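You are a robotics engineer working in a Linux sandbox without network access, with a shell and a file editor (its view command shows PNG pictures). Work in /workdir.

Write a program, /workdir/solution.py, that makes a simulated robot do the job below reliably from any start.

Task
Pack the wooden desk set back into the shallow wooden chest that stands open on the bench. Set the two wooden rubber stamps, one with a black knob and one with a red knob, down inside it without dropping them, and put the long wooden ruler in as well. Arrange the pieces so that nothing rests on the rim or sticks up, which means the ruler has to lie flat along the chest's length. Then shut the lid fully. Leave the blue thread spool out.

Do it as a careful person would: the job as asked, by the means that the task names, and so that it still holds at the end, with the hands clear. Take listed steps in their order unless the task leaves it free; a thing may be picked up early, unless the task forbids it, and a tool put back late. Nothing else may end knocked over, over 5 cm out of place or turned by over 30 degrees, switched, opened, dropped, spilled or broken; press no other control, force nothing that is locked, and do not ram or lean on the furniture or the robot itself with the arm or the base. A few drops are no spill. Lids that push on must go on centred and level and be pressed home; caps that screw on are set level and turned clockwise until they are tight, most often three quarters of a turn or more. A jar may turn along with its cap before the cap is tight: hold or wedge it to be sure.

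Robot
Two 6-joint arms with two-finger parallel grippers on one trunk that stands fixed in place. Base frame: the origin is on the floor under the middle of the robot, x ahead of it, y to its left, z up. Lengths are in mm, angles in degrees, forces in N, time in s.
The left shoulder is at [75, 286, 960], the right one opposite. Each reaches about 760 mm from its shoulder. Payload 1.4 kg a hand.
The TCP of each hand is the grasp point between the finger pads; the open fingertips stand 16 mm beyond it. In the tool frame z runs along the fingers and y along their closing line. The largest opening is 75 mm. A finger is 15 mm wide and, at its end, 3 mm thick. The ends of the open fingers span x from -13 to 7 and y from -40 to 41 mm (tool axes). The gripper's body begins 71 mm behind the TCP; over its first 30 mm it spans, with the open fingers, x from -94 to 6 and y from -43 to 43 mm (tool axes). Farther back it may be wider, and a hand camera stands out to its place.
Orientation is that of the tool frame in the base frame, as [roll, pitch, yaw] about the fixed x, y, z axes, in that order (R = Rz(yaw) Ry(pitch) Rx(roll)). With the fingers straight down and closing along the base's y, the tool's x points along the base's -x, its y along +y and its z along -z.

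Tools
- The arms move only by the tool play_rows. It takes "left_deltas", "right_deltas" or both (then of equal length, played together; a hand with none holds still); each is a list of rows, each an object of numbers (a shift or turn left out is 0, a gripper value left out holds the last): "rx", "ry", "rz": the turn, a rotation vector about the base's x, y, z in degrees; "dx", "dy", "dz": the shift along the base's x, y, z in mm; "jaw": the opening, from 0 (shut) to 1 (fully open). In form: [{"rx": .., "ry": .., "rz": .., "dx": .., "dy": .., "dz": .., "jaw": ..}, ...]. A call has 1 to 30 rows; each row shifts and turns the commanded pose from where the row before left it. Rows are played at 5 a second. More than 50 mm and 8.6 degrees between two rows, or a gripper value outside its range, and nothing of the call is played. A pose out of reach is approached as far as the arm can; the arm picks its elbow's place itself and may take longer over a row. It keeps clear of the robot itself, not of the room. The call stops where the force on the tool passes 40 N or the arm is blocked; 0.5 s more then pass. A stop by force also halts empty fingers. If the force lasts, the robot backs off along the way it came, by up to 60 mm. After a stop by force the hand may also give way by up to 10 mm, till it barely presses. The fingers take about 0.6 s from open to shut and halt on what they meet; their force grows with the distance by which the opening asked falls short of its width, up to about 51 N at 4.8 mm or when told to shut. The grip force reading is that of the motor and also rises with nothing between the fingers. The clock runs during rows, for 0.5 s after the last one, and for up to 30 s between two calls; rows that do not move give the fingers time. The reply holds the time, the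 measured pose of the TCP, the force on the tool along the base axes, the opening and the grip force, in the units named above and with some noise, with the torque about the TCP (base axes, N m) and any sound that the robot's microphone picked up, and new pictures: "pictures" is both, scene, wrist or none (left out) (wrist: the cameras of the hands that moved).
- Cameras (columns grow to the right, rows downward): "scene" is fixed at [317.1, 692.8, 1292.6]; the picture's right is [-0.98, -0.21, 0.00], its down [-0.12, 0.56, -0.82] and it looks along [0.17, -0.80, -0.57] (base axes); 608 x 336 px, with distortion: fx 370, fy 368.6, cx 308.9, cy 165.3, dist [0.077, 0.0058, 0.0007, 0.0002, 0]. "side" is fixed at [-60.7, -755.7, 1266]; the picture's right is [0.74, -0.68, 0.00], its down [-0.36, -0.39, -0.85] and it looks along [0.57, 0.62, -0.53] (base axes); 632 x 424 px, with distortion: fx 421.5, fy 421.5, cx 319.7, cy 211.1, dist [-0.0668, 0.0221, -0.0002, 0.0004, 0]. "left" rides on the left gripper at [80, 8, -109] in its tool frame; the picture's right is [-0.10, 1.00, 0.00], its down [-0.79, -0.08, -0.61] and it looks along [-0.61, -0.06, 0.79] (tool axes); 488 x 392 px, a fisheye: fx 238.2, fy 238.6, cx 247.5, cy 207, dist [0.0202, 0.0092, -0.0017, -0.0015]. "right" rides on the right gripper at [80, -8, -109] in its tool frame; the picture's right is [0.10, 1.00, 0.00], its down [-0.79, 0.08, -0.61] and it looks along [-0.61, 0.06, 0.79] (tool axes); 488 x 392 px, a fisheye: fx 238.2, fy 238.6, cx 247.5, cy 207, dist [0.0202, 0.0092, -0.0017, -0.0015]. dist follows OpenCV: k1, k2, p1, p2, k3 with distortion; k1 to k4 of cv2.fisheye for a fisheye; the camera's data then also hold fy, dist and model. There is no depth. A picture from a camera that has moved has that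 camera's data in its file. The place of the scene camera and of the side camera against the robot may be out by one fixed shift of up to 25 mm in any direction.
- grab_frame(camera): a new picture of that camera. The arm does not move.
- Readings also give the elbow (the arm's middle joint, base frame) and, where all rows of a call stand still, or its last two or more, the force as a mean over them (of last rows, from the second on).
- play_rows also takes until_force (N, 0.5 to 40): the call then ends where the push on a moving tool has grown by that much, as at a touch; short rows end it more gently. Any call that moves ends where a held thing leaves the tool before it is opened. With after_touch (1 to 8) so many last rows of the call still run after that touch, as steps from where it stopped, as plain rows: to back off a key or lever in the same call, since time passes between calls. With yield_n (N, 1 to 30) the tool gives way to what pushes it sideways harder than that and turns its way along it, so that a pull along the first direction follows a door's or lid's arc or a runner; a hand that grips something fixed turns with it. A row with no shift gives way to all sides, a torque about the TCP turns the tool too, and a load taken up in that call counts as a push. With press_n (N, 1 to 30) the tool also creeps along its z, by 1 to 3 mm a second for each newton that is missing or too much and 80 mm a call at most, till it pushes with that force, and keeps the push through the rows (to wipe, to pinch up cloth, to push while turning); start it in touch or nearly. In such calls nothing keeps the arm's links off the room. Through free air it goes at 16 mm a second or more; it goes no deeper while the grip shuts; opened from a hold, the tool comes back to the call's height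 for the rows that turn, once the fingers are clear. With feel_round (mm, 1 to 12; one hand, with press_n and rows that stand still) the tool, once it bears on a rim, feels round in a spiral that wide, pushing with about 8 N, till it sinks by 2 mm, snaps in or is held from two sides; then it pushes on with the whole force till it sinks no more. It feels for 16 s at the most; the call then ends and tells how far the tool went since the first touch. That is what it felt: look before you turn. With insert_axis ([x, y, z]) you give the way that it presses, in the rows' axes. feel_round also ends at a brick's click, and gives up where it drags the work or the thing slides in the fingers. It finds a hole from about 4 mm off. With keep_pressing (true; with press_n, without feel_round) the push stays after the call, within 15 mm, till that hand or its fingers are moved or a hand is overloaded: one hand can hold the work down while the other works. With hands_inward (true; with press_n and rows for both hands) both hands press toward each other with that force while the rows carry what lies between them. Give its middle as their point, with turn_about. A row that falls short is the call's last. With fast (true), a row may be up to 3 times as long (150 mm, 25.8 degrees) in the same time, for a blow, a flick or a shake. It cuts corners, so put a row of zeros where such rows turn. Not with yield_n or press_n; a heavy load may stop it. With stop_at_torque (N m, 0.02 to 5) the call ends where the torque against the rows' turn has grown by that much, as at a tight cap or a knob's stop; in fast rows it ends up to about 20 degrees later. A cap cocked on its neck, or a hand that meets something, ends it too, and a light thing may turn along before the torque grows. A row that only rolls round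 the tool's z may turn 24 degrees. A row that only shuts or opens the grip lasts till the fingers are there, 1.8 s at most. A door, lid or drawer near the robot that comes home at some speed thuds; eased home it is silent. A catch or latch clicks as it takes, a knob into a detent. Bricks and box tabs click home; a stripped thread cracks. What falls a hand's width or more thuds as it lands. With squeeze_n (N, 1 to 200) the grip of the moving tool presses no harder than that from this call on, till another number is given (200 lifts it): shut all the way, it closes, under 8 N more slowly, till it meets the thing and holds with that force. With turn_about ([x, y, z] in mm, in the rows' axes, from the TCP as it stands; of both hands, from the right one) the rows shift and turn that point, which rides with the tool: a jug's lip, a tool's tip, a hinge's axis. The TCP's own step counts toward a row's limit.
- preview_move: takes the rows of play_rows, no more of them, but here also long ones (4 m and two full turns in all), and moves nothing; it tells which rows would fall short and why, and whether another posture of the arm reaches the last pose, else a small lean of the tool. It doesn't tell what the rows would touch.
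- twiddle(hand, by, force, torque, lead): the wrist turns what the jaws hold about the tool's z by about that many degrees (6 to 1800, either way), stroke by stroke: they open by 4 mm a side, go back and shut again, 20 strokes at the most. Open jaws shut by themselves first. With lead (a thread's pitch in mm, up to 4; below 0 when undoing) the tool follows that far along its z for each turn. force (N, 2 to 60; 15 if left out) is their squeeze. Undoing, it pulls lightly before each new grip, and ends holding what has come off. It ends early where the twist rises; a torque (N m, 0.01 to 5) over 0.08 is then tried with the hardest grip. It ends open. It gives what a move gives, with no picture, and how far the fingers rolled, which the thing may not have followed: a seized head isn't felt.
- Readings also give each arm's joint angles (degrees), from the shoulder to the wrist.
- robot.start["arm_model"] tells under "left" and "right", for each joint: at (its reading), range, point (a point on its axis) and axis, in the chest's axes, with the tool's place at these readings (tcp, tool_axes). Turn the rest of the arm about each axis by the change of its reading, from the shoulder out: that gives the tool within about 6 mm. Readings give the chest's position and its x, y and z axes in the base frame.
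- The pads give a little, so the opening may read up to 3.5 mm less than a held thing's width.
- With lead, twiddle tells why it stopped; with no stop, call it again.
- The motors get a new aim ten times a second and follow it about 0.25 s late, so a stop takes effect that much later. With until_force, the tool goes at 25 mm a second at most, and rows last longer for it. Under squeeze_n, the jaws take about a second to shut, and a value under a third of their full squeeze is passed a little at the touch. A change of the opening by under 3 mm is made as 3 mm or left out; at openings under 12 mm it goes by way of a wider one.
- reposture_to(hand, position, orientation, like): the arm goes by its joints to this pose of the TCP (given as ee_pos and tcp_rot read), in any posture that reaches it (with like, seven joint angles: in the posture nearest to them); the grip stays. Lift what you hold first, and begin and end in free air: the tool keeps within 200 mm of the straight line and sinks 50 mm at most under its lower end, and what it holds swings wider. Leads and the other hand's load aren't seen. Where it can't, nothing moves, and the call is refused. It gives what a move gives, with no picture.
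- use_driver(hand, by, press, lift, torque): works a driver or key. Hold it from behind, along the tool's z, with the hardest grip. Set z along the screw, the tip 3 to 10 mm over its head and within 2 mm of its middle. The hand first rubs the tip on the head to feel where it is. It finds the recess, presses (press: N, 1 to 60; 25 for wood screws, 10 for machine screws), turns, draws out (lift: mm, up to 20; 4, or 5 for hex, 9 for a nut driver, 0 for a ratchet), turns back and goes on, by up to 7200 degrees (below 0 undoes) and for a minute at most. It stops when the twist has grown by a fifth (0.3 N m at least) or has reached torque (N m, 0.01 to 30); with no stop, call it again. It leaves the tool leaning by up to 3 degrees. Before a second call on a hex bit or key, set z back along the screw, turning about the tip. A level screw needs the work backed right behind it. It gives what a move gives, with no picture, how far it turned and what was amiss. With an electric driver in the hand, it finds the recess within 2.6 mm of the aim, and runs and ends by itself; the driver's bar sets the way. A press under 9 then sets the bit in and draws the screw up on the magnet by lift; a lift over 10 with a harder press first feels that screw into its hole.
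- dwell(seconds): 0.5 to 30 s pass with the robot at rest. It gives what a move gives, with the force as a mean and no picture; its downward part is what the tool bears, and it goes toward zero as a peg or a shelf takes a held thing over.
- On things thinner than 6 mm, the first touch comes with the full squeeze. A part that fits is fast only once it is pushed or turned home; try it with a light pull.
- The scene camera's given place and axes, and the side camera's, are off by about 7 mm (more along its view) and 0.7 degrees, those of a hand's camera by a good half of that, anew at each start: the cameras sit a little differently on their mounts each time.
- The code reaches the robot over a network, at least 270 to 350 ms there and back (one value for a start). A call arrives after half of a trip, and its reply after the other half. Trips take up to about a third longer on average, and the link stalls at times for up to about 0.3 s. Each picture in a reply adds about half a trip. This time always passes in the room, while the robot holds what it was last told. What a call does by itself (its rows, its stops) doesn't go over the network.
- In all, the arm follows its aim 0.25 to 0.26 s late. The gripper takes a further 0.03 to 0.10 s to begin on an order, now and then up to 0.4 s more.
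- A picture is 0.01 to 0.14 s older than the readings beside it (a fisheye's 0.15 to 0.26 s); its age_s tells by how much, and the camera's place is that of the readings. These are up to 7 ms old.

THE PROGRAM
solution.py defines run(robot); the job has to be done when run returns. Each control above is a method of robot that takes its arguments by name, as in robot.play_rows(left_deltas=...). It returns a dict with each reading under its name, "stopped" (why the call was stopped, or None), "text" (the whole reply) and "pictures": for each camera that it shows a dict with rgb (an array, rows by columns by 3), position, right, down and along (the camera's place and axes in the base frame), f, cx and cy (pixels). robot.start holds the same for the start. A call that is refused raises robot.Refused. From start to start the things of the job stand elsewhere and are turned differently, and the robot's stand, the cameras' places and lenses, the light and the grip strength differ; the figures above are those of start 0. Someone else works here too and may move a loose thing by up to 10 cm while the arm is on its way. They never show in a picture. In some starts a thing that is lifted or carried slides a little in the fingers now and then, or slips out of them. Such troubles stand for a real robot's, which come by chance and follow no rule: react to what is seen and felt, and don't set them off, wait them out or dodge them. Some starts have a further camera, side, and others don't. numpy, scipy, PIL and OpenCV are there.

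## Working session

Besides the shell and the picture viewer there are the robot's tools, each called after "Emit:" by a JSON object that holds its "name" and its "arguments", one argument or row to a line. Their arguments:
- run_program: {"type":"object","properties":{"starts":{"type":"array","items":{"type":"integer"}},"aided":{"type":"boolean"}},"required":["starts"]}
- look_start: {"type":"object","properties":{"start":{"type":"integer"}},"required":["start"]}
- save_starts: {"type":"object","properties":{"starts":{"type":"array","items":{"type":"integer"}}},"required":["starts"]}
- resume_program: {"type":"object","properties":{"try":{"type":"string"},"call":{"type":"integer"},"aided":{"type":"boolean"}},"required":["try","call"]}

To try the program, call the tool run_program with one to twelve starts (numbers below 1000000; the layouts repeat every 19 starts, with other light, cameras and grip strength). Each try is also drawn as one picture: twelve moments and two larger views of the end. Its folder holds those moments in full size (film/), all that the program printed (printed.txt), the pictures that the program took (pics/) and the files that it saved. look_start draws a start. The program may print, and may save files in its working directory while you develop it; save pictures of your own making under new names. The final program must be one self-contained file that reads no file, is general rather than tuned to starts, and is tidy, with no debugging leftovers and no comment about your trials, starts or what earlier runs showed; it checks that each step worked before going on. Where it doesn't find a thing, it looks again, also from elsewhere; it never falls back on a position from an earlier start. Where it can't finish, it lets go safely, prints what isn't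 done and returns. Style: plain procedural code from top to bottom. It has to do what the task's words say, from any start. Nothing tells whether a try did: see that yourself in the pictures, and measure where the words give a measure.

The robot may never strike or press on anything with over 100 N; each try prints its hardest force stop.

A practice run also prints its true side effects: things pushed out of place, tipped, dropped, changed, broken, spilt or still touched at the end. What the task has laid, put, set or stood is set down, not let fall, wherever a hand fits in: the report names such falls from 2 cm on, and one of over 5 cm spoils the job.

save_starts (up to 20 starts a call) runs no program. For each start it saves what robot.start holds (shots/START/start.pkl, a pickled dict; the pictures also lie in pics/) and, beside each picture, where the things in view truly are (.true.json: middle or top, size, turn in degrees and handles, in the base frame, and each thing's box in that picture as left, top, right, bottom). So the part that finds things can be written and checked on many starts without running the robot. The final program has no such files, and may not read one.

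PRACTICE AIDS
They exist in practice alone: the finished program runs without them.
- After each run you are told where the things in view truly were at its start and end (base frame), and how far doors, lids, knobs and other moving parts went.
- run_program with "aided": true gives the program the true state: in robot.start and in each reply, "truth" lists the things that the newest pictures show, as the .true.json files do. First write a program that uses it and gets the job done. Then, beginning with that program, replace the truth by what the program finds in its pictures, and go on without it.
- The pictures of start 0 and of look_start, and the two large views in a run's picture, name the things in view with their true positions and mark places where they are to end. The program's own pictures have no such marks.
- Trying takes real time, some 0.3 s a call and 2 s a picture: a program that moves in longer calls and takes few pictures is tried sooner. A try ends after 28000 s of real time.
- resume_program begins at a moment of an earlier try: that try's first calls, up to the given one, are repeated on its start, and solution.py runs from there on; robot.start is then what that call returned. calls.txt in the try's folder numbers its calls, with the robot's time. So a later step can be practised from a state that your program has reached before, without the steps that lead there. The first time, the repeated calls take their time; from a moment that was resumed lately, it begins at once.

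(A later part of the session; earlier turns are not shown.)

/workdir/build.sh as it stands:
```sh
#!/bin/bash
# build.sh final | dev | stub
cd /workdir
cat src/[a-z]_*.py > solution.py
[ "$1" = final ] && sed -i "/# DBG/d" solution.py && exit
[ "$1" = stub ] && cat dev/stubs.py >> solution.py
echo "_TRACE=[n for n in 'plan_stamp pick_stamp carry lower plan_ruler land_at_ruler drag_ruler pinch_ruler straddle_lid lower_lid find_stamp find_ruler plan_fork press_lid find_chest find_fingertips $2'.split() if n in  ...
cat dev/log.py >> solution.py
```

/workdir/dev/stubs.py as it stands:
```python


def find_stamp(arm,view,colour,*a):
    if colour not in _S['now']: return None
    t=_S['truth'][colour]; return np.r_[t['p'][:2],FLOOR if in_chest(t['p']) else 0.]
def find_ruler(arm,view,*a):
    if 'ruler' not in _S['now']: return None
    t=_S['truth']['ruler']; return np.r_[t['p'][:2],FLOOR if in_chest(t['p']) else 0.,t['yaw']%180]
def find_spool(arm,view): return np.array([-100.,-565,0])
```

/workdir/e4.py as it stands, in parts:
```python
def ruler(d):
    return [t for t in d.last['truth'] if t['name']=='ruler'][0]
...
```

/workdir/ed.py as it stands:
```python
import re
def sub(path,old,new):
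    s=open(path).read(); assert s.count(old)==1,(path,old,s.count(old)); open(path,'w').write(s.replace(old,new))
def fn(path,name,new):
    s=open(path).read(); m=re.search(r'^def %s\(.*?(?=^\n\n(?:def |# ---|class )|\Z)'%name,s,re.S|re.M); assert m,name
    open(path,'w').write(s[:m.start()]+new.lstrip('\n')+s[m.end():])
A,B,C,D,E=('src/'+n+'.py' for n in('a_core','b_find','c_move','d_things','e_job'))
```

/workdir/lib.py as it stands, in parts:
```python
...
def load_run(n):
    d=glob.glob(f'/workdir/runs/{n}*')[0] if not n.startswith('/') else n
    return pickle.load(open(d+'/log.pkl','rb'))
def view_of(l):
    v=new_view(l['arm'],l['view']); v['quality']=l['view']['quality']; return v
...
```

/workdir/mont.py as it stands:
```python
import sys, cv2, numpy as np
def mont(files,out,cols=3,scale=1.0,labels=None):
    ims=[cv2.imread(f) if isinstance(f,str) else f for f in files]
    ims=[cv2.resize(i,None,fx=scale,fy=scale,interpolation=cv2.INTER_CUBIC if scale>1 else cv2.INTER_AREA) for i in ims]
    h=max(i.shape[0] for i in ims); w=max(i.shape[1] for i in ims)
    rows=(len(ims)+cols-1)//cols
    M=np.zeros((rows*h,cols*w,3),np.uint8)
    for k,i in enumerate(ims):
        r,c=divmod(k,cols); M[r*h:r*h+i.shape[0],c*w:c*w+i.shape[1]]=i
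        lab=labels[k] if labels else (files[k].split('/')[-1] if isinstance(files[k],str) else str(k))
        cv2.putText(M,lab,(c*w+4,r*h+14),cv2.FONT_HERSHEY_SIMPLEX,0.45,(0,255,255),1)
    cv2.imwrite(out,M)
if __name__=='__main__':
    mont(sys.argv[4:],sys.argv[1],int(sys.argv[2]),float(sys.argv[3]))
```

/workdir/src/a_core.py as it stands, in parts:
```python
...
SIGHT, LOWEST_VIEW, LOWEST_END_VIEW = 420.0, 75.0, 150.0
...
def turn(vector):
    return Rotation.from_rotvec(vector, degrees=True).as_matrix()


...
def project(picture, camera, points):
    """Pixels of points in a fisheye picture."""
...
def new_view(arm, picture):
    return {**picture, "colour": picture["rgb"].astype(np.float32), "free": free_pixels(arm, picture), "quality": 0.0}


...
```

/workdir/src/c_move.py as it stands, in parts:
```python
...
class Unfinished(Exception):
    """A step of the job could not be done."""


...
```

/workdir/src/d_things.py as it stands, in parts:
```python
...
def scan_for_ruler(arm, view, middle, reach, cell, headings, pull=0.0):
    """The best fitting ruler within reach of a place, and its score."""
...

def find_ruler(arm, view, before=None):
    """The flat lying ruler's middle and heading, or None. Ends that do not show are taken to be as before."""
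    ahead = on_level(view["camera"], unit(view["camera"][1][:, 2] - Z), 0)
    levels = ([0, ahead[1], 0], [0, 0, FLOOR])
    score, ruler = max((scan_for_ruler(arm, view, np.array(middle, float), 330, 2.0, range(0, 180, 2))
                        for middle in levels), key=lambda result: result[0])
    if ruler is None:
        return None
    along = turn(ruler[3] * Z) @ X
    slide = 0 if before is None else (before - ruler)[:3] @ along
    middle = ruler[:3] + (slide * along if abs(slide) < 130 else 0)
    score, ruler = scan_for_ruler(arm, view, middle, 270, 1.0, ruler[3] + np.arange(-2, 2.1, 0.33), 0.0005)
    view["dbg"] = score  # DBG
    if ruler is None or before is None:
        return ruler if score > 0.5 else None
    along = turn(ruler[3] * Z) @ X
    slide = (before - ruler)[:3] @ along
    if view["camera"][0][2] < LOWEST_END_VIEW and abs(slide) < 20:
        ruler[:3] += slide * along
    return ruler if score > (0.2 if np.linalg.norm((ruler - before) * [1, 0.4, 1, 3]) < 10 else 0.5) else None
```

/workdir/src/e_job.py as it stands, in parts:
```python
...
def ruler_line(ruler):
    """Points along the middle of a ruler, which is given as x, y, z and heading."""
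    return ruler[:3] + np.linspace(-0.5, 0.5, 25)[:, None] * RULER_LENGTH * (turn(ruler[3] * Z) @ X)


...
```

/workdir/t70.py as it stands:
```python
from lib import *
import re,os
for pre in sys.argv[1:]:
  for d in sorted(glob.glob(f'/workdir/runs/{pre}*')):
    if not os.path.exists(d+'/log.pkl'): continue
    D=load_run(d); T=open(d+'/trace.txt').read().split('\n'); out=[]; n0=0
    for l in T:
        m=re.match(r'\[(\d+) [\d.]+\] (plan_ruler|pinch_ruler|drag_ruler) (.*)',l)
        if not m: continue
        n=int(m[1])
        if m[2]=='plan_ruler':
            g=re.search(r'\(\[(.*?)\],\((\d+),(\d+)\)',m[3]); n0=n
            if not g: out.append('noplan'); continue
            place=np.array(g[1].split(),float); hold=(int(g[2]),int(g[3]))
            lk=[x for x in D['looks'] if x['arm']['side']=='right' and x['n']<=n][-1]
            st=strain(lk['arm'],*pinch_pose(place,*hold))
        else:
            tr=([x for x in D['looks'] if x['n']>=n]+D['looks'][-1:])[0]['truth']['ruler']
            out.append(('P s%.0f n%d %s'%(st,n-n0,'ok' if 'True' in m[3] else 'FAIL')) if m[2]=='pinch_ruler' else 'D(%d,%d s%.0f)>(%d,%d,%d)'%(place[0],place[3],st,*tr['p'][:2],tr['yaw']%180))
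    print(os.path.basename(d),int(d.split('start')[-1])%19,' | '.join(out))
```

Emit:
{"name": "run_program", "arguments": {
  "starts": [1018,1037,1056,1075,1094,1113],
  "aided": true
}}

```text
start 1018: the program ran to its end; ended at 544 s after 225 calls; force stops 0; side effects: none; picture: runs/033_start1018/film.png
truly, at the start (base frame, mm): rubber stamp middle [440.0, -140.0, 492.0], turned -90.0 degrees; silverware chest top [540.0, 185.0, 468.0], turned -90.0 degrees; rubber stamp middle [440.0, -260.0, 492.0], turned -90.0 degrees; ruler middle [540.0, -240.0, 456.0], turned -90.0 degrees; silverware chest lid middle [693.0, 185.0, 681.0], turned to 92.0 degrees (shut 0.0, open 92.0)
truly, at the end (base frame, mm): rubber stamp middle [598.0, 114.0, 504.0], turned -75.0 degrees; silverware chest top [540.0, 185.0, 468.0], turned -90.0 degrees; rubber stamp middle [597.0, 254.0, 504.0], turned -61.0 degrees; ruler middle [508.0, 123.0, 468.0], turned -90.0 degrees; silverware chest lid middle [540.0, 185.0, 555.0], turned to -0.0 degrees (shut 0.0, open 92.0)
truly, parts that move: silverware chest lid turns from 0 (shut) to 92 (open) degrees: 92 at the start, -0 to 92 on the way, -0 at the end; box corner sash lock turns from 0 (shut) to 80 (open) degrees: -0 at the start, -0 to -0 on the way, -0 at the end
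Done: the stamps and the ruler are in the chest, and its lid is shut.
t 543.4 calls 225 looks 38 ['[105 246.3] MOVED ruler [   0. -425.] [ -28. -418.] -95.0', '[154 380.3] MOVED ruler [ -32. -406.] [ -20. -409.] -103.0']

start 1037: the program ran to its end; ended at 790 s after 316 calls; force stops 0; side effects: none; picture: runs/033_start1037/film.png
truly, at the start (base frame, mm): rubber stamp middle [440.0, -140.0, 492.0], turned -90.0 degrees; silverware chest top [540.0, 185.0, 468.0], turned -90.0 degrees; rubber stamp middle [440.0, -260.0, 492.0], turned -90.0 degrees; ruler middle [540.0, -240.0, 456.0], turned -90.0 degrees; silverware chest lid middle [693.0, 185.0, 681.0], turned to 92.0 degrees (shut 0.0, open 92.0)
truly, at the end (base frame, mm): rubber stamp middle [597.0, 116.0, 504.0], turned -75.0 degrees; silverware chest top [540.0, 185.0, 468.0], turned -90.0 degrees; rubber stamp middle [598.0, 256.0, 504.0], turned -46.0 degrees; ruler middle [511.0, 127.0, 468.0], turned -90.0 degrees; silverware chest lid middle [540.0, 185.0, 555.0], turned to -0.0 degrees (shut 0.0, open 92.0)
truly, parts that move: silverware chest lid turns from 0 (shut) to 92 (open) degrees: 92 at the start, -0 to 92 on the way, -0 at the end; box corner sash lock turns from 0 (shut) to 80 (open) degrees: -0 at the start, -0 to -0 on the way, -0 at the end
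Done: the stamps and the ruler are in the chest, and its lid is shut.
t 789.9 calls 316 looks 59 ['[118 276.1] MOVED ruler [   0. -425.] [ -22. -417.] -95.0']

start 1056: the program ran to its end; ended at 570 s after 236 calls; force stops 0; side effects: none; picture: runs/033_start1056/film.png
truly, at the start (base frame, mm): rubber stamp middle [440.0, -140.0, 492.0], turned -90.0 degrees; silverware chest top [540.0, 185.0, 468.0], turned -90.0 degrees; rubber stamp middle [440.0, -260.0, 492.0], turned -90.0 degrees; ruler middle [540.0, -240.0, 456.0], turned -90.0 degrees; silverware chest lid middle [693.0, 185.0, 681.0], turned to 92.0 degrees (shut 0.0, open 92.0)
truly, at the end (base frame, mm): rubber stamp middle [599.0, 114.0, 504.0], turned -75.0 degrees; silverware chest top [540.0, 185.0, 468.0], turned -90.0 degrees; rubber stamp middle [599.0, 253.0, 504.0], turned -46.0 degrees; ruler middle [513.0, 124.0, 468.0], turned -91.0 degrees; silverware chest lid middle [540.0, 185.0, 555.0], turned to -0.0 degrees (shut 0.0, open 92.0)
truly, parts that move: silverware chest lid turns from 0 (shut) to 92 (open) degrees: 92 at the start, -0 to 92 on the way, -0 at the end; box corner sash lock turns from 0 (shut) to 80 (open) degrees: -0 at the start, -0 to -0 on the way, -0 at the end
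Done: the stamps and the ruler are in the chest, and its lid is shut.
t 570.1 calls 236 looks 39 ['[107 248.8] MOVED ruler [   0. -425.] [ -25. -418.] -97.0']

start 1075: the program ran to its end; ended at 523 s after 212 calls; force stops 0; side effects: none; picture: runs/033_start1075/film.png
truly, at the start (base frame, mm): rubber stamp middle [440.0, -140.0, 492.0], turned -90.0 degrees; silverware chest top [540.0, 185.0, 468.0], turned -90.0 degrees; rubber stamp middle [440.0, -260.0, 492.0], turned -90.0 degrees; ruler middle [540.0, -240.0, 456.0], turned -90.0 degrees; silverware chest lid middle [693.0, 185.0, 681.0], turned to 92.0 degrees (shut 0.0, open 92.0)
truly, at the end (base frame, mm): rubber stamp middle [599.0, 116.0, 504.0], turned -75.0 degrees; silverware chest top [540.0, 185.0, 468.0], turned -90.0 degrees; rubber stamp middle [595.0, 255.0, 504.0], turned -46.0 degrees; ruler middle [503.0, 122.0, 468.0], turned -89.0 degrees; silverware chest lid middle [540.0, 185.0, 555.0], turned to -0.0 degrees (shut 0.0, open 92.0)
truly, parts that move: silverware chest lid turns from 0 (shut) to 92 (open) degrees: 92 at the start, -0 to 92 on the way, -0 at the end; box corner sash lock turns from 0 (shut) to 80 (open) degrees: -0 at the start, -0 to -0 on the way, -0 at the end
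Done: the stamps and the ruler are in the chest, and its lid is shut.
t 522.7 calls 212 looks 37 ['[99 241.1] MOVED ruler [   0. -425.] [ -28. -418.] -95.0', '[112 275.5] MOVED ruler [ -36. -417.] [ -21. -404.] -102.0']

start 1094: the program ran to its end; ended at 533 s after 220 calls; force stops 0; side effects: none; picture: runs/033_start1094/film.png
truly, at the start (base frame, mm): rubber stamp middle [440.0, -140.0, 492.0], turned -90.0 degrees; silverware chest top [540.0, 185.0, 468.0], turned -90.0 degrees; rubber stamp middle [440.0, -260.0, 492.0], turned -90.0 degrees; ruler middle [540.0, -240.0, 456.0], turned -90.0 degrees; silverware chest lid middle [693.0, 185.0, 681.0], turned to 92.0 degrees (shut 0.0, open 92.0)
truly, at the end (base frame, mm): rubber stamp middle [604.0, 114.0, 504.0], turned -75.0 degrees; silverware chest top [540.0, 185.0, 468.0], turned -90.0 degrees; rubber stamp middle [594.0, 253.0, 504.0], turned -61.0 degrees; ruler middle [511.0, 132.0, 468.0], turned -90.0 degrees; silverware chest lid middle [540.0, 185.0, 555.0], turned to -0.0 degrees (shut 0.0, open 92.0)
truly, parts that move: silverware chest lid turns from 0 (shut) to 92 (open) degrees: 92 at the start, -0 to 92 on the way, -0 at the end; box corner sash lock turns from 0 (shut) to 80 (open) degrees: -0 at the start, -0 to -0 on the way, -0 at the end
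Done: the stamps and the ruler are in the chest, and its lid is shut.
t 533.0 calls 220 looks 38 ['[102 240.4] MOVED ruler [   0. -425.] [ -25. -419.] -94.0', '[115 272.5] MOVED ruler [ -37. -417.] [ -24. -405.] -101.0']

start 1113: the program ran to its end; ended at 553 s after 227 calls; force stops 0; side effects: none; picture: runs/033_start1113/film.png
truly, at the start (base frame, mm): rubber stamp middle [440.0, -140.0, 492.0], turned -90.0 degrees; silverware chest top [540.0, 185.0, 468.0], turned -90.0 degrees; rubber stamp middle [440.0, -260.0, 492.0], turned -90.0 degrees; ruler middle [540.0, -240.0, 456.0], turned -90.0 degrees; silverware chest lid middle [693.0, 185.0, 681.0], turned to 92.0 degrees (shut 0.0, open 92.0)
truly, at the end (base frame, mm): rubber stamp middle [604.0, 115.0, 504.0], turned -75.0 degrees; silverware chest top [540.0, 185.0, 468.0], turned -90.0 degrees; rubber stamp middle [595.0, 253.0, 504.0], turned -61.0 degrees; ruler middle [512.0, 124.0, 468.0], turned -90.0 degrees; silverware chest lid middle [540.0, 185.0, 555.0], turned to -0.0 degrees (shut 0.0, open 92.0)
truly, parts that move: silverware chest lid turns from 0 (shut) to 92 (open) degrees: 92 at the start, -0 to 92 on the way, -0 at the end; box corner sash lock turns from 0 (shut) to 80 (open) degrees: -0 at the start, -0 to -0 on the way, -0 at the end
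Done: the stamps and the ruler are in the chest, and its lid is shut.
t 552.5 calls 227 looks 38 ['[108 253.9] MOVED ruler [   0. -425.] [ -25. -418.] -93.0', '[219 529.2] HEARD heard: thud']
```

```bash
cd /workdir && python3 t70.py 033 | cut -c1-700; sed -n '/plan_ruler/,$p' runs/033_start1037/trace.txt | grep -v "    go\|find_stamp" | cut -c1-190 | head -90
```

```text
033_start1018 11 D(-30,75 s-11)>(-37,-416,83) | D(-30,75 s-11)>(-26,-406,80) | D(-30,75 s-11)>(-31,-406,78) | P s-1 n16 ok
033_start1037 11 D(-25,75 s-8)>(-32,-414,82) | D(-25,75 s-8)>(-22,-408,78) | D(-25,75 s-8)>(-28,-407,76) | P s-4 n11 FAIL | D(-25,75 s-8)>(-29,-404,76) | P s-6 n7 FAIL | P s-7 n7 FAIL | P s-7 n8 FAIL | P s-7 n7 FAIL | D(-25,75 s-7)>(-26,-402,75) | P s-4 n14 ok
033_start1056 11 D(-30,75 s-11)>(-34,-416,81) | D(-30,75 s-11)>(-25,-405,78) | D(-25,75 s-6)>(-27,-404,78) | D(-25,75 s-6)>(-28,-404,77) | P s-1 n16 ok
033_start1075 11 D(-30,75 s-10)>(-36,-417,83) | D(-25,75 s-6)>(-25,-401,77) | D(-30,75 s-10)>(-31,-399,76) | P s-5 n11 ok
033_start1094 11 D(-30,75 s-10)>(-37,-417,84) | D(-30,75 s-11)>(-25,-403,79) | D(-30,75 s-11)>(-31,-403,77) | P s-3 n17 ok
033_start1113 11 D(-25,75 s-7)>(-31,-417,86) | D(-25,75 s-8)>(-24,-407,80) | D(-25,75 s-8)>(-31,-406,78) | P s-1 n17 ok
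[99 232.3] plan_ruler right  0 -> ([ -25. -402.    0.   75.],(100,30),-40,20) at [-264.4 -522.7  530.2] gap 55.6
[105 248.6]   look#22 right [  37.7 -423.    91.3] q 0.83 inn [2.3 4.7 2.8] gap 74.5 bl(58,-69,12 y-75 t0) re(58,71,12 y-46 t0) ru(0,-425,0 y-90 t0) lid 92.0
[105 248.6] find_ruler right 1.25/0.00 [   2.  -430.4    0.    90. ] -> [   2.  -430.4    0.    91. ] 
[117 272.8] land_at_ruler right   -> True at [  19.7 -431.    13.8] gap 74.5
[118 276.1] MOVED ruler [   0. -425.] [ -22. -417.] -95.0
[119 279.0] drag_ruler right  [ -25. -402.    0.   75.] -> None at [  -1.8 -403.7   27.9] gap 74.5
[122 286.1]   look#23 right [ -57.6 -396.9  219.6] q 0.77 inn [ 0.5  0.7 -0.2] gap 74.5 bl(58,-69,12 y-75 t0) re(58,71,12 y-46 t0) ru(-32,-414,0 y-98 t0) lid 92.0
[122 286.1] find_ruler right 1.53/0.00 None -> [ -29.1 -418.2    0.    83. ] 
[122 286.1] plan_ruler right  1 -> ([ -25. -402.    0.   75.],(100,30),-40,20) at [ -57.6 -396.9  219.6] gap 74.5
[127 297.6]   look#24 right [ -25.6 -413.4   87. ] q 0.83 inn [-0.2  1.3  0.1] gap 74.5 bl(58,-69,12 y-75 t0) re(58,71,12 y-46 t0) ru(-32,-414,0 y-98 t0) lid 92.0
[127 297.6] find_ruler right 1.80/0.00 [ -29.1 -418.2    0.    83. ] -> [ -30.9 -418.     0.    82.6] 
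[130 304.2]   look#25 right [ -24.6 -413.5   32.7] q 0.83 inn [ 0.3 -0.1  0.4] gap 74.5 bl(58,-69,12 y-75 t0) re(58,71,12 y-46 t0) ru(-32,-414,0 y-98 t0) lid 92.0
[130 304.2] find_ruler right 1.65/0.00 [ -30.9 -418.     0.    82.6] -> [ -31.2 -418.     0.    82.6] 
[132 310.2] land_at_ruler right   -> True at [ -37.9 -416.3   19.4] gap 74.5
[134 315.6] drag_ruler right  [ -25. -402.    0.   75.] -> None at [ -21.2 -401.4   32.3] gap 74.5
[137 322.4]   look#26 right [ -59.8 -398.7  215.6] q 0.73 inn [-0.6 -0.  -0.5] gap 74.5 bl(58,-69,12 y-75 t0) re(58,71,12 y-46 t0) ru(-22,-408,0 y-102 t0) lid 92.0
[137 322.4] find_ruler right 1.59/0.00 None -> [ -19.1 -411.1    0.    78. ] 
[137 322.4] plan_ruler right  2 -> ([ -25. -402.    0.   75.],(100,30),-40,20) at [ -59.8 -398.7  215.6] gap 74.5
[141 332.4]   look#27 right [  10.5 -412.1   86.8] q 0.64 inn [-0.2  1.2  0.2] gap 74.5 bl(58,-69,12 y-75 t0) re(58,71,12 y-46 t0) ru(-22,-408,0 y-102 t0) lid 92.0
[141 332.4] find_ruler right 1.57/0.00 [ -19.1 -411.1    0.    78. ] -> [ -20.6 -410.8    0.    78. ] 
[143 337.6]   look#28 right [  14.6 -411.2   31.5] q 0.51 inn [1.1 0.4 0.9] gap 74.5 bl(58,-69,12 y-75 t0) re(58,71,12 y-46 t0) ru(-22,-408,0 y-102 t0) lid 92.0
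[143 337.6] find_ruler right 1.63/0.00 [ -20.6 -410.8    0.    78. ] -> [ -21.  -410.7    0.    78. ] 
[145 343.6] land_at_ruler right   -> True at [  -1.3 -414.9   15.5] gap 74.5
[147 348.9] drag_ruler right  [ -25. -402.    0.   75.] -> None at [   3.1 -406.6   32.7] gap 74.5
[150 355.7]   look#29 right [ -58.1 -399.3  216.5] q 0.77 inn [-0.5 -1.  -0.9] gap 74.5 bl(58,-69,12 y-75 t0) re(58,71,12 y-46 t0) ru(-28,-407,0 y-104 t0) lid 92.0
[150 355.7] find_ruler right 1.60/0.00 None -> [ -25.7 -409.7    0.    76.3] 
[150 355.7] plan_ruler right  3 -> ([ -25.7 -409.7    0.    76.3],(100,25),-24,30) at [ -58.1 -399.3  216.5] gap 74.5
[154 366.5]   look#30 right [ -37.6 -515.1   86.2] q 0.81 inn [ 0.5 -0.3  0.6] gap 59.8 bl(58,-69,12 y-75 t0) re(58,71,12 y-46 t0) ru(-28,-407,0 y-104 t0) lid 92.0
[154 366.5] find_ruler right 1.32/0.00 [ -25.7 -409.7    0.    76.3] -> [ -25.7 -409.7    0.    76.6] 
[161 389.2]   look#31 right [ -34.2 -515.8   28.9] q 0.00 inn [ 0.1 -0.1  0.1] gap 59.8 bl(58,-69,12 y-75 t0) re(58,71,12 y-46 t0) ru(-28,-407,0 y-104 t0) lid 92.0
[161 389.2] find_ruler right 0.80/0.00 [ -25.7 -409.7    0.    76.6] -> [ -51.9 -541.8    0.    76.3] 
[161 389.2] land_at_ruler right   -> False at [ -34.2 -515.8   28.9] gap 59.8
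[161 389.2] pinch_ruler right  (100,25) -> False at [ -34.2 -515.8   28.9] gap 59.8
[164 397.8]   look#32 right [ -30.4 -517.3  174.6] q 0.82 inn [-0.  -0.6  0. ] gap 59.8 bl(58,-69,12 y-75 t0) re(58,71,12 y-46 t0) ru(-28,-407,0 y-104 t0) lid 92.0
[164 397.8] find_ruler right 1.34/0.00 [ -51.9 -541.8    0.    76.3] -> [ -26.7 -411.9    0.    76.3] 
[164 397.8] plan_ruler right  0 -> ([ -25. -402.    0.   75.],(100,30),-40,20) at [ -30.4 -517.3  174.6] gap 59.8
[168 409.6]   look#33 right [   3.5 -414.6   88.7] q 0.65 inn [-0.5 -0.8 -0.3] gap 74.9 bl(58,-69,12 y-75 t0) re(58,71,12 y-46 t0) ru(-28,-407,0 y-104 t0) lid 92.0
[168 409.6] find_ruler right 1.62/0.00 [ -26.7 -411.9    0.    76.3] -> [ -28.7 -411.4    0.    76.3] 
[170 414.8]   look#34 right [   8.  -412.7   32.4] q 0.56 inn [1.  0.2 0.5] gap 74.9 bl(58,-69,12 y-75 t0) re(58,71,12 y-46 t0) ru(-28,-407,0 y-104 t0) lid 92.0
[170 414.8] find_ruler right 1.56/0.00 [ -28.7 -411.4    0.    76.3] -> [ -28.9 -411.4    0.    76.3] 
[173 422.4] land_at_ruler right   -> True at [ -11.2 -415.9   15.2] gap 74.5
[175 427.4] drag_ruler right  [ -25. -402.    0.   75.] -> None at [   2.1 -403.    30.3] gap 74.9
[178 434.2]   look#35 right [ -58.4 -397.3  217.9] q 0.77 inn [ 0.1  0.5 -0.4] gap 74.9 bl(58,-69,12 y-75 t0) re(58,71,12 y-46 t0) ru(-29,-404,0 y-104 t0) lid 92.0
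[178 434.2] find_ruler right 1.60/0.00 None -> [ -28.1 -408.8    0.    76. ] 
[178 434.2] plan_ruler right  1 -> ([ -28.1 -408.8    0.    76. ],(100,25),-24,30) at [ -58.4 -397.3  217.9] gap 74.9
[182 445.1]   look#36 right [ -40.2 -514.1   86.7] q 0.78 inn [1.  0.4 0.7] gap 59.5 bl(58,-69,12 y-75 t0) re(58,71,12 y-46 t0) ru(-29,-404,0 y-104 t0) lid 92.0
[182 445.1] find_ruler right 1.32/0.00 [ -28.1 -408.8    0.    76. ] -> [ -28.7 -411.8    0.    76.3] 
[185 454.7]   look#37 right [ -38.9 -516.9   27.5] q 0.00 inn [-0.1 -0.1 -0.1] gap 59.5 bl(58,-69,12 y-75 t0) re(58,71,12 y-46 t0) ru(-29,-404,0 y-104 t0) lid 92.0
[185 454.7] find_ruler right 0.77/0.00 [ -28.7 -411.8    0.    76.3] -> [ -58.7 -546.2    0.    76.3] 
[185 454.7] land_at_ruler right   -> False at [ -38.9 -516.9   27.5] gap 59.5
[185 454.7] pinch_ruler right  (100,25) -> False at [ -38.9 -516.9   27.5] gap 59.5
[188 463.2]   look#38 right [ -49.  -515.2  163.4] q 0.75 inn [-0.8  0.5 -0.5] gap 59.5 bl(58,-69,12 y-75 t0) re(58,71,12 y-46 t0) ru(-29,-404,0 y-104 t0) lid 92.0
[188 463.2] find_ruler right 1.35/0.00 [ -58.7 -546.2    0.    76.3] -> [ -29.2 -409.6    0.    76. ] 
[188 463.2] plan_ruler right  0 -> ([ -29.2 -409.6    0.    76. ],(100,25),-24,30) at [ -49.  -515.2  163.4] gap 59.5
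[193 473.5]   look#39 right [ -38.3 -514.8   86.7] q 0.80 inn [ 0.2 -0.3  0.4] gap 59.5 bl(58,-69,12 y-75 t0) re(58,71,12 y-46 t0) ru(-29,-404,0 y-104 t0) lid 92.0
[193 473.5] find_ruler right 1.27/0.00 [ -29.2 -409.6    0.    76. ] -> [ -29.7 -408.4    0.    76.3] 
[195 479.8]   look#40 right [ -37.3 -513.8   28.8] q 0.00 inn [-0.   0.1 -0.1] gap 59.5 bl(58,-69,12 y-75 t0) re(58,71,12 y-46 t0) ru(-29,-404,0 y-104 t0) lid 92.0
[195 479.8] find_ruler right 0.68/0.00 [ -29.7 -408.4    0.    76.3] -> [ -57.7 -538.     0.    76.3] 
[195 479.8] land_at_ruler right   -> False at [ -37.3 -513.8   28.8] gap 59.5
[195 479.8] pinch_ruler right  (100,25) -> False at [ -37.3 -513.8   28.8] gap 59.5
[198 488.4]   look#41 right [ -44.7 -513.9  163.5] q 0.75 inn [ 0.1 -0.9 -0. ] gap 59.5 bl(58,-69,12 y-75 t0) re(58,71,12 y-46 t0) ru(-29,-404,0 y-104 t0) lid 92.0
[198 488.4] find_ruler right 1.38/0.00 [ -57.7 -538.     0.    76.3] -> [ -29.2 -408.5    0.    76. ] 
[198 488.4] plan_ruler right  0 -> ([ -29.2 -408.5    0.    76. ],(100,25),-24,30) at [ -44.7 -513.9  163.5] gap 59.5
[203 498.8]   look#42 right [ -38.3 -514.4   87.3] q 0.78 inn [ 0.4 -0.1  0.4] gap 59.5 bl(58,-69,12 y-75 t0) re(58,71,12 y-46 t0) ru(-29,-404,0 y-104 t0) lid 92.0
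[203 498.8] find_ruler right 1.26/0.00 [ -29.2 -408.5    0.    76. ] -> [ -28.5 -410.8    0.    76. ] 
[206 508.6]   look#43 right [ -39.9 -515.4   26.2] q 0.00 inn [-0.1 -0.  -0.1] gap 59.5 bl(58,-69,12 y-75 t0) re(58,71,12 y-46 t0) ru(-29,-404,0 y-104 t0) lid 92.0
[206 508.6] find_ruler right 0.75/0.00 [ -28.5 -410.8    0.    76. ] -> [ -59.7 -549.2    0.    75.7] 
[206 508.6] land_at_ruler right   -> False at [ -39.9 -515.4   26.2] gap 59.5
[206 508.6] pinch_ruler right  (100,25) -> False at [ -39.9 -515.4   26.2] gap 59.5
[209 517.2]   look#44 right [ -48.  -514.   164.4] q 0.74 inn [ 0.   0.9 -0.1] gap 59.5 bl(58,-69,12 y-75 t0) re(58,71,12 y-46 t0) ru(-29,-404,0 y-104 t0) lid 92.0
[209 517.2] find_ruler right 1.37/0.00 [ -59.7 -549.2    0.    75.7] -> [ -28.7 -410.     0.    76. ] 
[209 517.2] plan_ruler right  0 -> ([ -28.7 -410.     0.    76. ],(100,25),-24,30) at [ -48.  -514.   164.4] gap 59.5
[214 527.9]   look#45 right [ -38.6 -515.1   85.9] q 0.78 inn [ 0.4 -0.6  0.1] gap 59.5 bl(58,-69,12 y-75 t0) re(58,71,12 y-46 t0) ru(-29,-404,0 y-104 t0) lid 92.0
[214 527.9] find_ruler right 1.31/0.00 [ -28.7 -410.     0.    76. ] -> [ -27.9 -410.2    0.    76. ] 
[216 534.3]   look#46 right [ -39.4 -514.6   28.4] q 0.00 inn [0. 0. 0.] gap 59.5 bl(58,-69,12 y-75 t0) re(58,71,12 y-46 t0) ru(-29,-404,0 y-104 t0) lid 92.0
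[216 534.3] find_ruler right 0.80/0.00 [ -27.9 -410.2    0.    76. ] -> [ -57.3 -541.5    0.    76.3] 
[216 534.3] land_at_ruler right   -> False at [ -39.4 -514.6   28.4] gap 59.5
[216 534.3] pinch_ruler right  (100,25) -> False at [ -39.4 -514.6   28.4] gap 59.5
[219 543.0]   look#47 right [ -44.6 -514.6  163.5] q 0.74 inn [-0.3 -0.1 -0. ] gap 59.5 bl(58,-69,12 y-75 t0) re(58,71,12 y-46 t0) ru(-29,-404,0 y-104 t0) lid 92.0
[219 543.0] find_ruler right 1.33/0.00 [ -57.3 -541.5    0.    76.3] -> [ -29.6 -411.     0.    76. ] 
[219 543.0] plan_ruler right  0 -> ([ -25. -402.    0.   75.],(100,30),-32,25) at [ -44.6 -514.6  163.5] gap 59.5
[224 556.4]   look#48 right [ -27.2 -406.7   89.6] q 0.68 inn [ 0.1 -0.4  0.5] gap 74.5 bl(58,-69,12 y-75 t0) re(58,71,12 y-46 t0) ru(-29,-404,0 y-104 t0) lid 92.0
[224 556.4] find_ruler right 1.76/0.00 [ -29.6 -411.     0.    76. ] -> [ -29.6 -407.9    0.    76. ] 
[226 562.0]   look#49 right [ -25.1 -404.2   32. ] q 0.63 inn [ 0.1 -0.5  0. ] gap 74.5 bl(58,-69,12 y-75 t0) re(58,71,12 y-46 t0) ru(-29,-404,0 y-104 t0) lid 92.0
[226 562.0] find_ruler right 1.64/0.00 [ -29.6 -407.9    0.    76. ] -> [ -30.7 -407.7    0.    76. ] 
[228 568.5] land_at_ruler right   -> True at [ -36.1 -403.7   19.9] gap 74.5
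[230 573.4] drag_ruler right  [ -25. -402.    0.   75.] -> None at [ -22.6 -396.1   32.3] gap 74.5
[233 580.3]   look#50 right [ -61.8 -396.2  212.4] q 0.72 inn [-0.6  1.  -0.7] gap 74.5 bl(58,-69,12 y-75 t0) re(58,71,12 y-46 t0) ru(-26,-402,0 y-105 t0) lid 92.0
[233 580.3] find_ruler right 1.56/0.00 None -> [ -22.7 -403.3    0.    75.3] 
[233 580.3] plan_ruler right  1 -> ([ -22.7 -403.3    0.    75.3],(100,25),-24,30) at [ -61.8 -396.2  212.4] gap 74.5
```

```bash
cd /workdir && cat lib.py && cat > t91.py <<'E'
from lib import *
D=load_run(sys.argv[1]); ims=[]
for i in map(int,sys.argv[2:]):
    L=D['looks'][i]; arm=L['arm']; v=new_view(arm,L['view']); v['camera']=L['view']['camera']
    t=L['truth']['ruler']; r=np.r_[t['p'][:2],0,t['yaw']%180]
    im=v['rgb'].copy()
    for p in project(v,v['camera'],ruler_line(r)+3*Z): cv2.circle(im,tuple(np.int32(p)),1,(0,255,0),-1)
    f=find_ruler(arm,v,r); print(i,r,f,v['camera'][0])
    if f is not None:
        for p in project(v,v['camera'],ruler_line(f)+3*Z+[4,0,0]): cv2.circle(im,tuple(np.int32(p)),1,(255,0,0),-1)
    ims.append(cv2.resize(im,None,fx=1.5,fy=1.5))
cv2.imwrite('v/a.png',np.hstack(ims)[...,::-1])
E
python3 t91.py runs/033_start1037 36 37
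```

```text
import glob,pickle,sys,time
for f in sorted(glob.glob('/workdir/src/[a-z]_*.py')): exec(compile(open(f).read(),f,'exec'))
from mont import mont
np.set_printoptions(linewidth=200,suppress=True,precision=1)
def bgr(pic,sc=1):
    i=np.ascontiguousarray(pic['rgb'][...,::-1])
    return cv2.resize(i,None,fx=sc,fy=sc,interpolation=cv2.INTER_CUBIC) if sc!=1 else i.copy()
def dots(i,uv,sc=1,col=(0,255,0),r=14):
    for u in np.reshape(uv,(-1,2)):
        if np.abs(u).max()<3000: cv2.circle(i,tuple((((u+.5)*sc-.5)*16).astype(int)),r,col,-1,cv2.LINE_AA,4)
    return i
def load_start(s): return pickle.load(open(f'/workdir/shots/{s}/start.pkl','rb'))
def chest_of(s):
    import json
    for f in glob.glob(f'/workdir/shots/{s}/pics/*.true.json'):
        d=json.load(open(f)); d=d if isinstance(d,list) else d.get('things',d.get('truth'))
        for t in d:
            if t['name']=='silverware chest': return np.array([*t['top'][:2],455.])

class FakeRobot:
    def __init__(s,start): s.start=start
def load_run(n):
    d=glob.glob(f'/workdir/runs/{n}*')[0] if not n.startswith('/') else n
    return pickle.load(open(d+'/log.pkl','rb'))
def view_of(l):
    v=new_view(l['arm'],l['view']); v['quality']=l['view']['quality']; return v
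def overlay(l,sc=1,lid=92,cam=None):
    v=view_of(l); i=bgr(v,sc); i=(255*(i/255)**0.7).astype(np.uint8)
    dots(i,visible_edges(v,cam or v['camera'])[1],sc,r=10); return iTraceback (most recent call last):
  File "/workdir/t91.py", line 2, in <module>
    D=load_run(sys.argv[1]); ims=[]
  File "/workdir/lib.py", line 23, in load_run
    d=glob.glob(f'/workdir/runs/{n}*')[0] if not n.startswith('/') else n
      ~~~~~~~~~~~~~~~~~~~~~~~~~~~~~~~~^^^
IndexError: list index out of range
```

View /workdir/v/a.png

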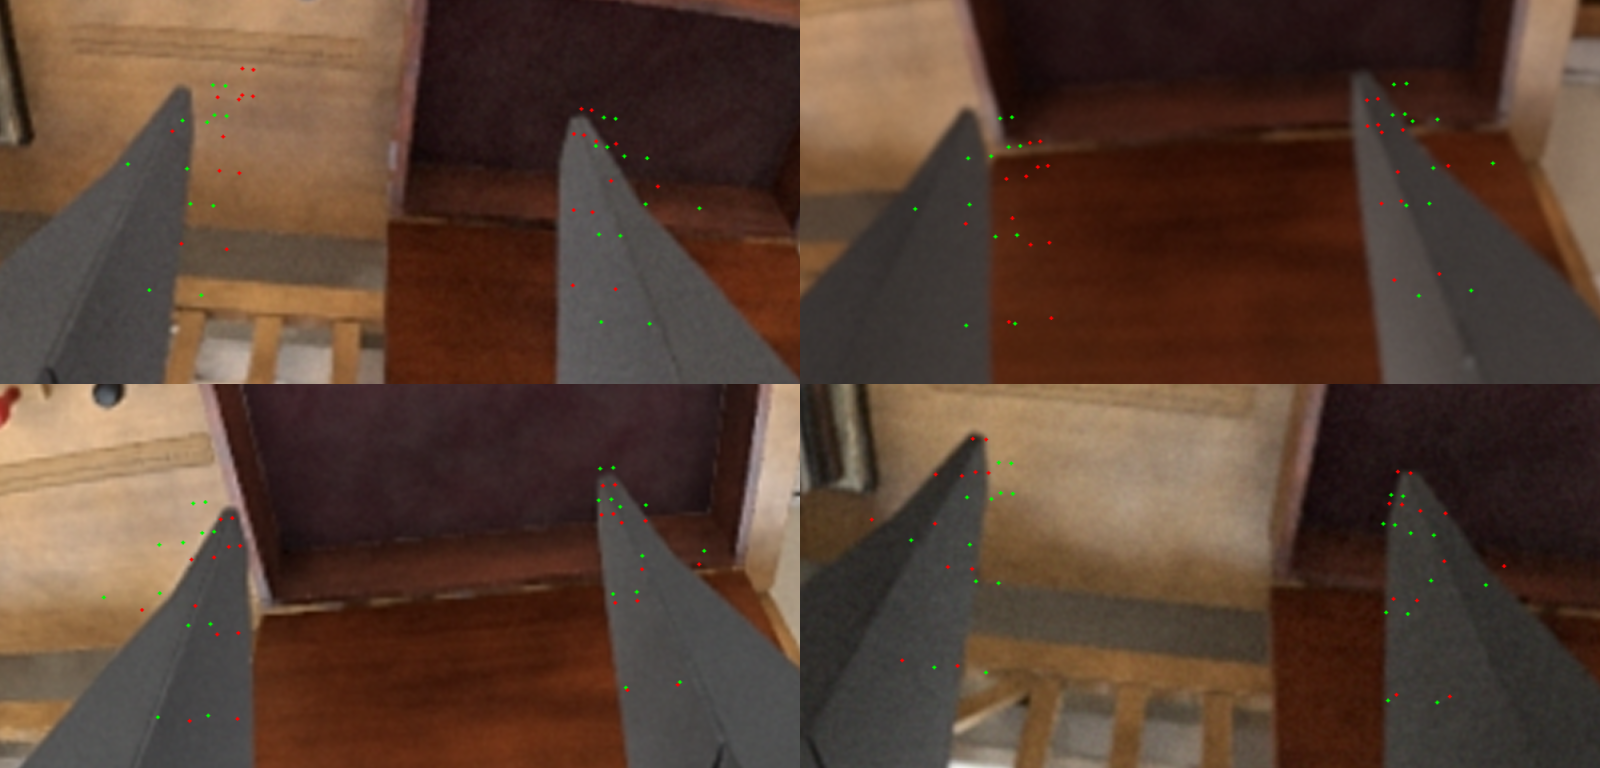

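```bash
cd /workdir && python3 t91.py 033_start1037 36 37
```

```text
36 [ -29. -404.    0.   76.] [ -28.5 -411.3    0.    76.3] [ -59.1 -623.9  150.9]
37 [ -29. -404.    0.   76.] [ -58.7 -546.2    0.    76.3] [ -59.5 -626.6   91.3]
```

View /workdir/v/a.png

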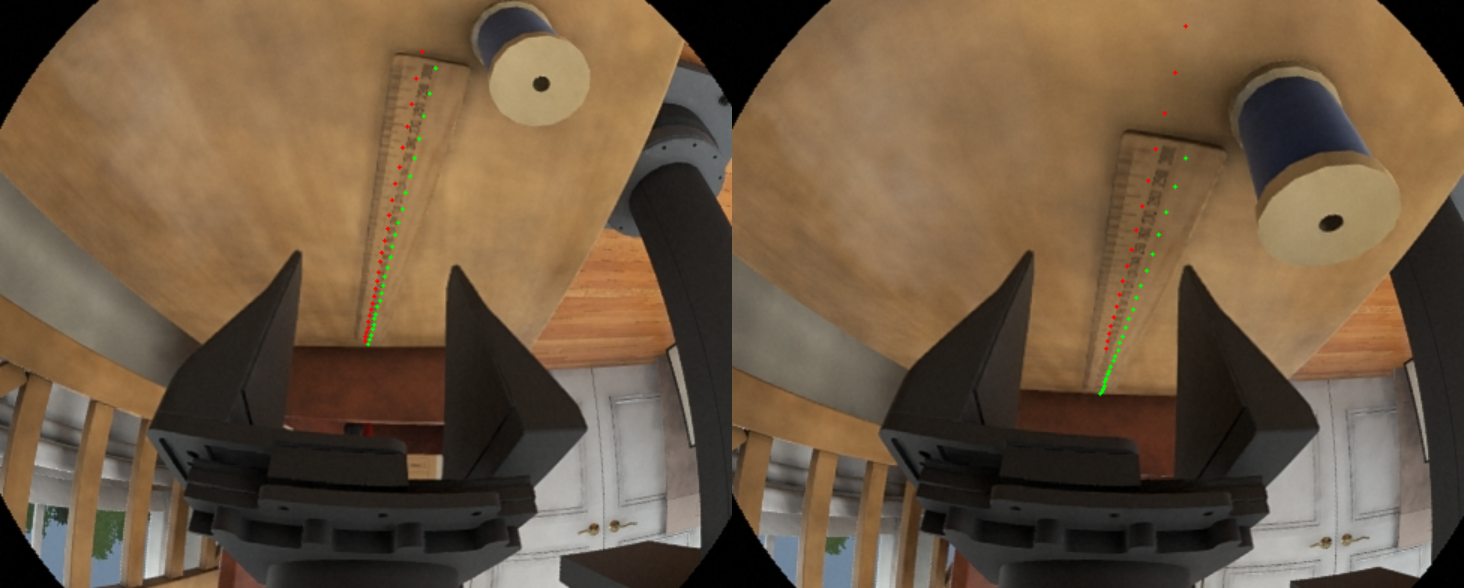

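```bash
cd /workdir && nproc && cat > t92.py <<'E'
# collect low views of the ruler on the bench
from lib import *
import os
out=[]
for d in sorted(glob.glob('/workdir/runs/02[2-9]_*')+glob.glob('/workdir/runs/03*')):
    if not os.path.exists(d+'/log.pkl'): continue
    D=load_run(d)
    for i,L in enumerate(D['looks']):
        t=L['truth'].get('ruler')
        if L['caller']=='still_there' and t and t['foot']<3 and L['arm']['side']=='right' and L['arm']['gap']>58 and len(L['arm']['errors'])==15:
            out.append((os.path.basename(d),i,L))
pickle.dump(out,open('LOW2.pkl','wb')); print(len(out),sum(L['view']['camera'][0][2]<150 for _,_,L in out))
E
python3 t92.py; cat > t93.py <<'E'
from lib import *
L=load_run('033_start1037')['looks'][37]; arm=L['arm']; v=view_of(L)
got=[]
_rs=ruler_signs
def ruler_signs(s,c,i):
    r=_rs(s,c,i); got.append((s,r)); return r
mid=np.array([-28.7,-411.8,0])
print(scan_for_ruler(arm,v,mid,270,1.0,[76.3],0.0005))
s,r=got[-1]
np.set_printoptions(precision=2)
for k in r:
    row=cv2.blur(k,(307,1),borderType=cv2.BORDER_CONSTANT).max(1).argmax(); print(row,k[row,::10])
E
python3 t93.py
```

```text
2
291 205
(np.float32(0.7494156), array([ -25.8, -412.5,    0. ,   76.3]))Traceback (most recent call last):
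  File "/workdir/t93.py", line 9, in <module>
    s,r=got[-1]
        ~~~^^^^
IndexError: list index out of range
```

```bash
cd /workdir && cat > t94.py <<'E'
from lib import *
from multiprocessing import Pool
DB=[x for x in pickle.load(open('LOW2.pkl','rb')) if x[2]['view']['camera'][0][2]<150]
shifts=[float(a) for a in sys.argv[1:]] or [0]
def one(x):
    n,i,L=x; v=view_of(L); t=L['truth']['ruler']; r=np.r_[t['p'][:2],0,t['yaw']%180]; al=turn(r[3]*Z)@X
    o=[]
    for s in shifts:
        b=r.copy(); b[:3]+=s*al
        f=find_ruler(L['arm'],v,b)
        o.append(np.nan if f is None else (f-r)[:3]@al)
    return o
with Pool(2) as p: R=np.array(p.map(one,DB))
for k,s in enumerate(shifts):
    e=R[:,k]; bad=np.abs(e)>=20
    print('shift',s,'n',len(e),'none',np.isnan(e).sum(),'wrong',bad.sum(),'unnoticed',(np.abs(e-s)<8).sum() if s else '', [(DB[j][0][:3]+DB[j][0][9:],DB[j][1],int(DB[j][2]['view']['camera'][0][2]),int(e[j])) for j in np.nonzero(bad)[0]][:14])
E
time python3 t94.py 0
```

```text
shift 0.0 n 205 none 4 wrong 6 unnoticed  [('022127', 23, 78, -62), ('0331037', 31, 93, -136), ('0331037', 37, 91, -145), ('0331037', 40, 93, -136), ('0331037', 43, 90, -148), ('0331037', 46, 92, -140)]
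real	2m6.533s
user	4m6.013s
sys	0m4.220s
```

```bash
cd /workdir && python3 - <<'E'
from ed import *
import glob
p=[p for p in glob.glob('src/*.py') if 'def find_ruler' in open(p).read()][0]
s=open(p).read(); i=s.index('def find_ruler'); print(p); print(s[i:i+1500])
sub(p,'''    along = turn(ruler[3] * Z) @ X
    slide = 0 if before is None else (before - ruler)[:3] @ along
    middle = ruler[:3] + (slide * along if abs(slide) < 130 else 0)
''','''    along, ends_unclear = turn(ruler[3] * Z) @ X, view["camera"][0][2] < LOWEST_END_VIEW
    slide = 0 if before is None else (before - ruler)[:3] @ along
    middle = ruler[:3] + (slide * along if ends_unclear or abs(slide) < 130 else 0)
''')
sub(p,'''    if view["camera"][0][2] < LOWEST_END_VIEW and abs(slide) < 20:''','''    if ends_unclear and abs(slide) < 20:''')
E
time python3 t94.py 0 -50 50
```

```text
src/d_things.py
def find_ruler(arm, view, before=None):
    """The flat lying ruler's middle and heading, or None. Ends that do not show are taken to be as before."""
    ahead = on_level(view["camera"], unit(view["camera"][1][:, 2] - Z), 0)
    levels = ([0, ahead[1], 0], [0, 0, FLOOR])
    score, ruler = max((scan_for_ruler(arm, view, np.array(middle, float), 330, 2.0, range(0, 180, 2))
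                        for middle in levels), key=lambda result: result[0])
    if ruler is None:
        return None
    along = turn(ruler[3] * Z) @ X
    slide = 0 if before is None else (before - ruler)[:3] @ along
    middle = ruler[:3] + (slide * along if abs(slide) < 130 else 0)
    score, ruler = scan_for_ruler(arm, view, middle, 270, 1.0, ruler[3] + np.arange(-2, 2.1, 0.33), 0.0005)
    view["dbg"] = score  # DBG
    if ruler is None or before is None:
        return ruler if score > 0.5 else None
    along = turn(ruler[3] * Z) @ X
    slide = (before - ruler)[:3] @ along
    if view["camera"][0][2] < LOWEST_END_VIEW and abs(slide) < 20:
        ruler[:3] += slide * along
    return ruler if score > (0.2 if np.linalg.norm((ruler - before) * [1, 0.4, 1, 3]) < 10 else 0.5) else None

shift 0.0 n 205 none 4 wrong 0 unnoticed  []
shift -50.0 n 205 none 6 wrong 44 unnoticed 39 [('022120', 30, 130, -50), ('022129', 18, 129, -50), ('023125', 38, 88, -49), ('023129', 18, 128, -50), ('023129', 21, 127, -50), ('023132', 26, 122, -49), ('023133', 26, 126, -49), ('023136', 27, 119, -50), ('023144', 29, 87, -20), ('023144', 38, 84, -49), ('023144', 44, 91, -20), ('023144', 47, 89, -49), ('023146', 26, 120, -49), ('026129', 18, 130, -50)]
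shift 50.0 n 205 none 7 wrong 20 unnoticed 9 [('022125', 22, 124, 21), ('022125', 24, 139, 24), ('023125', 34, 137, 49), ('023129', 18, 128, 49), ('023133', 23, 96, 28), ('023133', 26, 126, 21), ('026125', 22, 118, 27), ('026125', 41, 77, 21), ('029201', 22, 123, 26), ('030220', 22, 117, 50), ('0331018', 22, 126, 50), ('0331018', 28, 79, 25), ('0331037', 22, 124, 50), ('0331037', 28, 79, 49)]
real	6m20.925s
user	12m19.750s
sys	0m13.928s
```

```bash
cd /workdir && python3 - <<'E'
from ed import *
sub(C,'"""A step of the job could not be done."""','"""A step of the job could not be done. By then the hands have set down what they held and let go of it."""')
E
./build.sh dev; cat > t95.py <<'E'
import sys,glob,re,os
for pre in sys.argv[1:]:
  for d in sorted(glob.glob(f'/workdir/runs/{pre}*')):
    if not os.path.exists(d+'/trace.txt'): continue
    T=open(d+'/trace.txt').read().split('\n'); o=[]
    for l in T:
        m=re.match(r'\[(\d+) [\d.]+\] (pick_stamp|carry|pinch_ruler|land_at_ruler|straddle_lid|plan_stamp|plan_ruler) .*-> (False|None)',l)
        if m: o.append(m[2]+'@'+m[1])
        if 'STOP' in l or 'HEARD' in l or 'TILT' in l: o.append(l[:40])
    q=[float(x) for l in T for x in re.findall(r' q ([\d.]+) ',l)]
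    print(os.path.basename(d),int(d.split('start')[-1])%19,'drags',sum(' drag_ruler ' in l for l in T),'picks',sum(' pick_stamp ' in l for l in T),'lowq',sum(x<.5 for x in q),'press',[l.split('->')[1].split()[0] for l in T if 'press_lid' in l],o)
E
```

```text
(no output)
```

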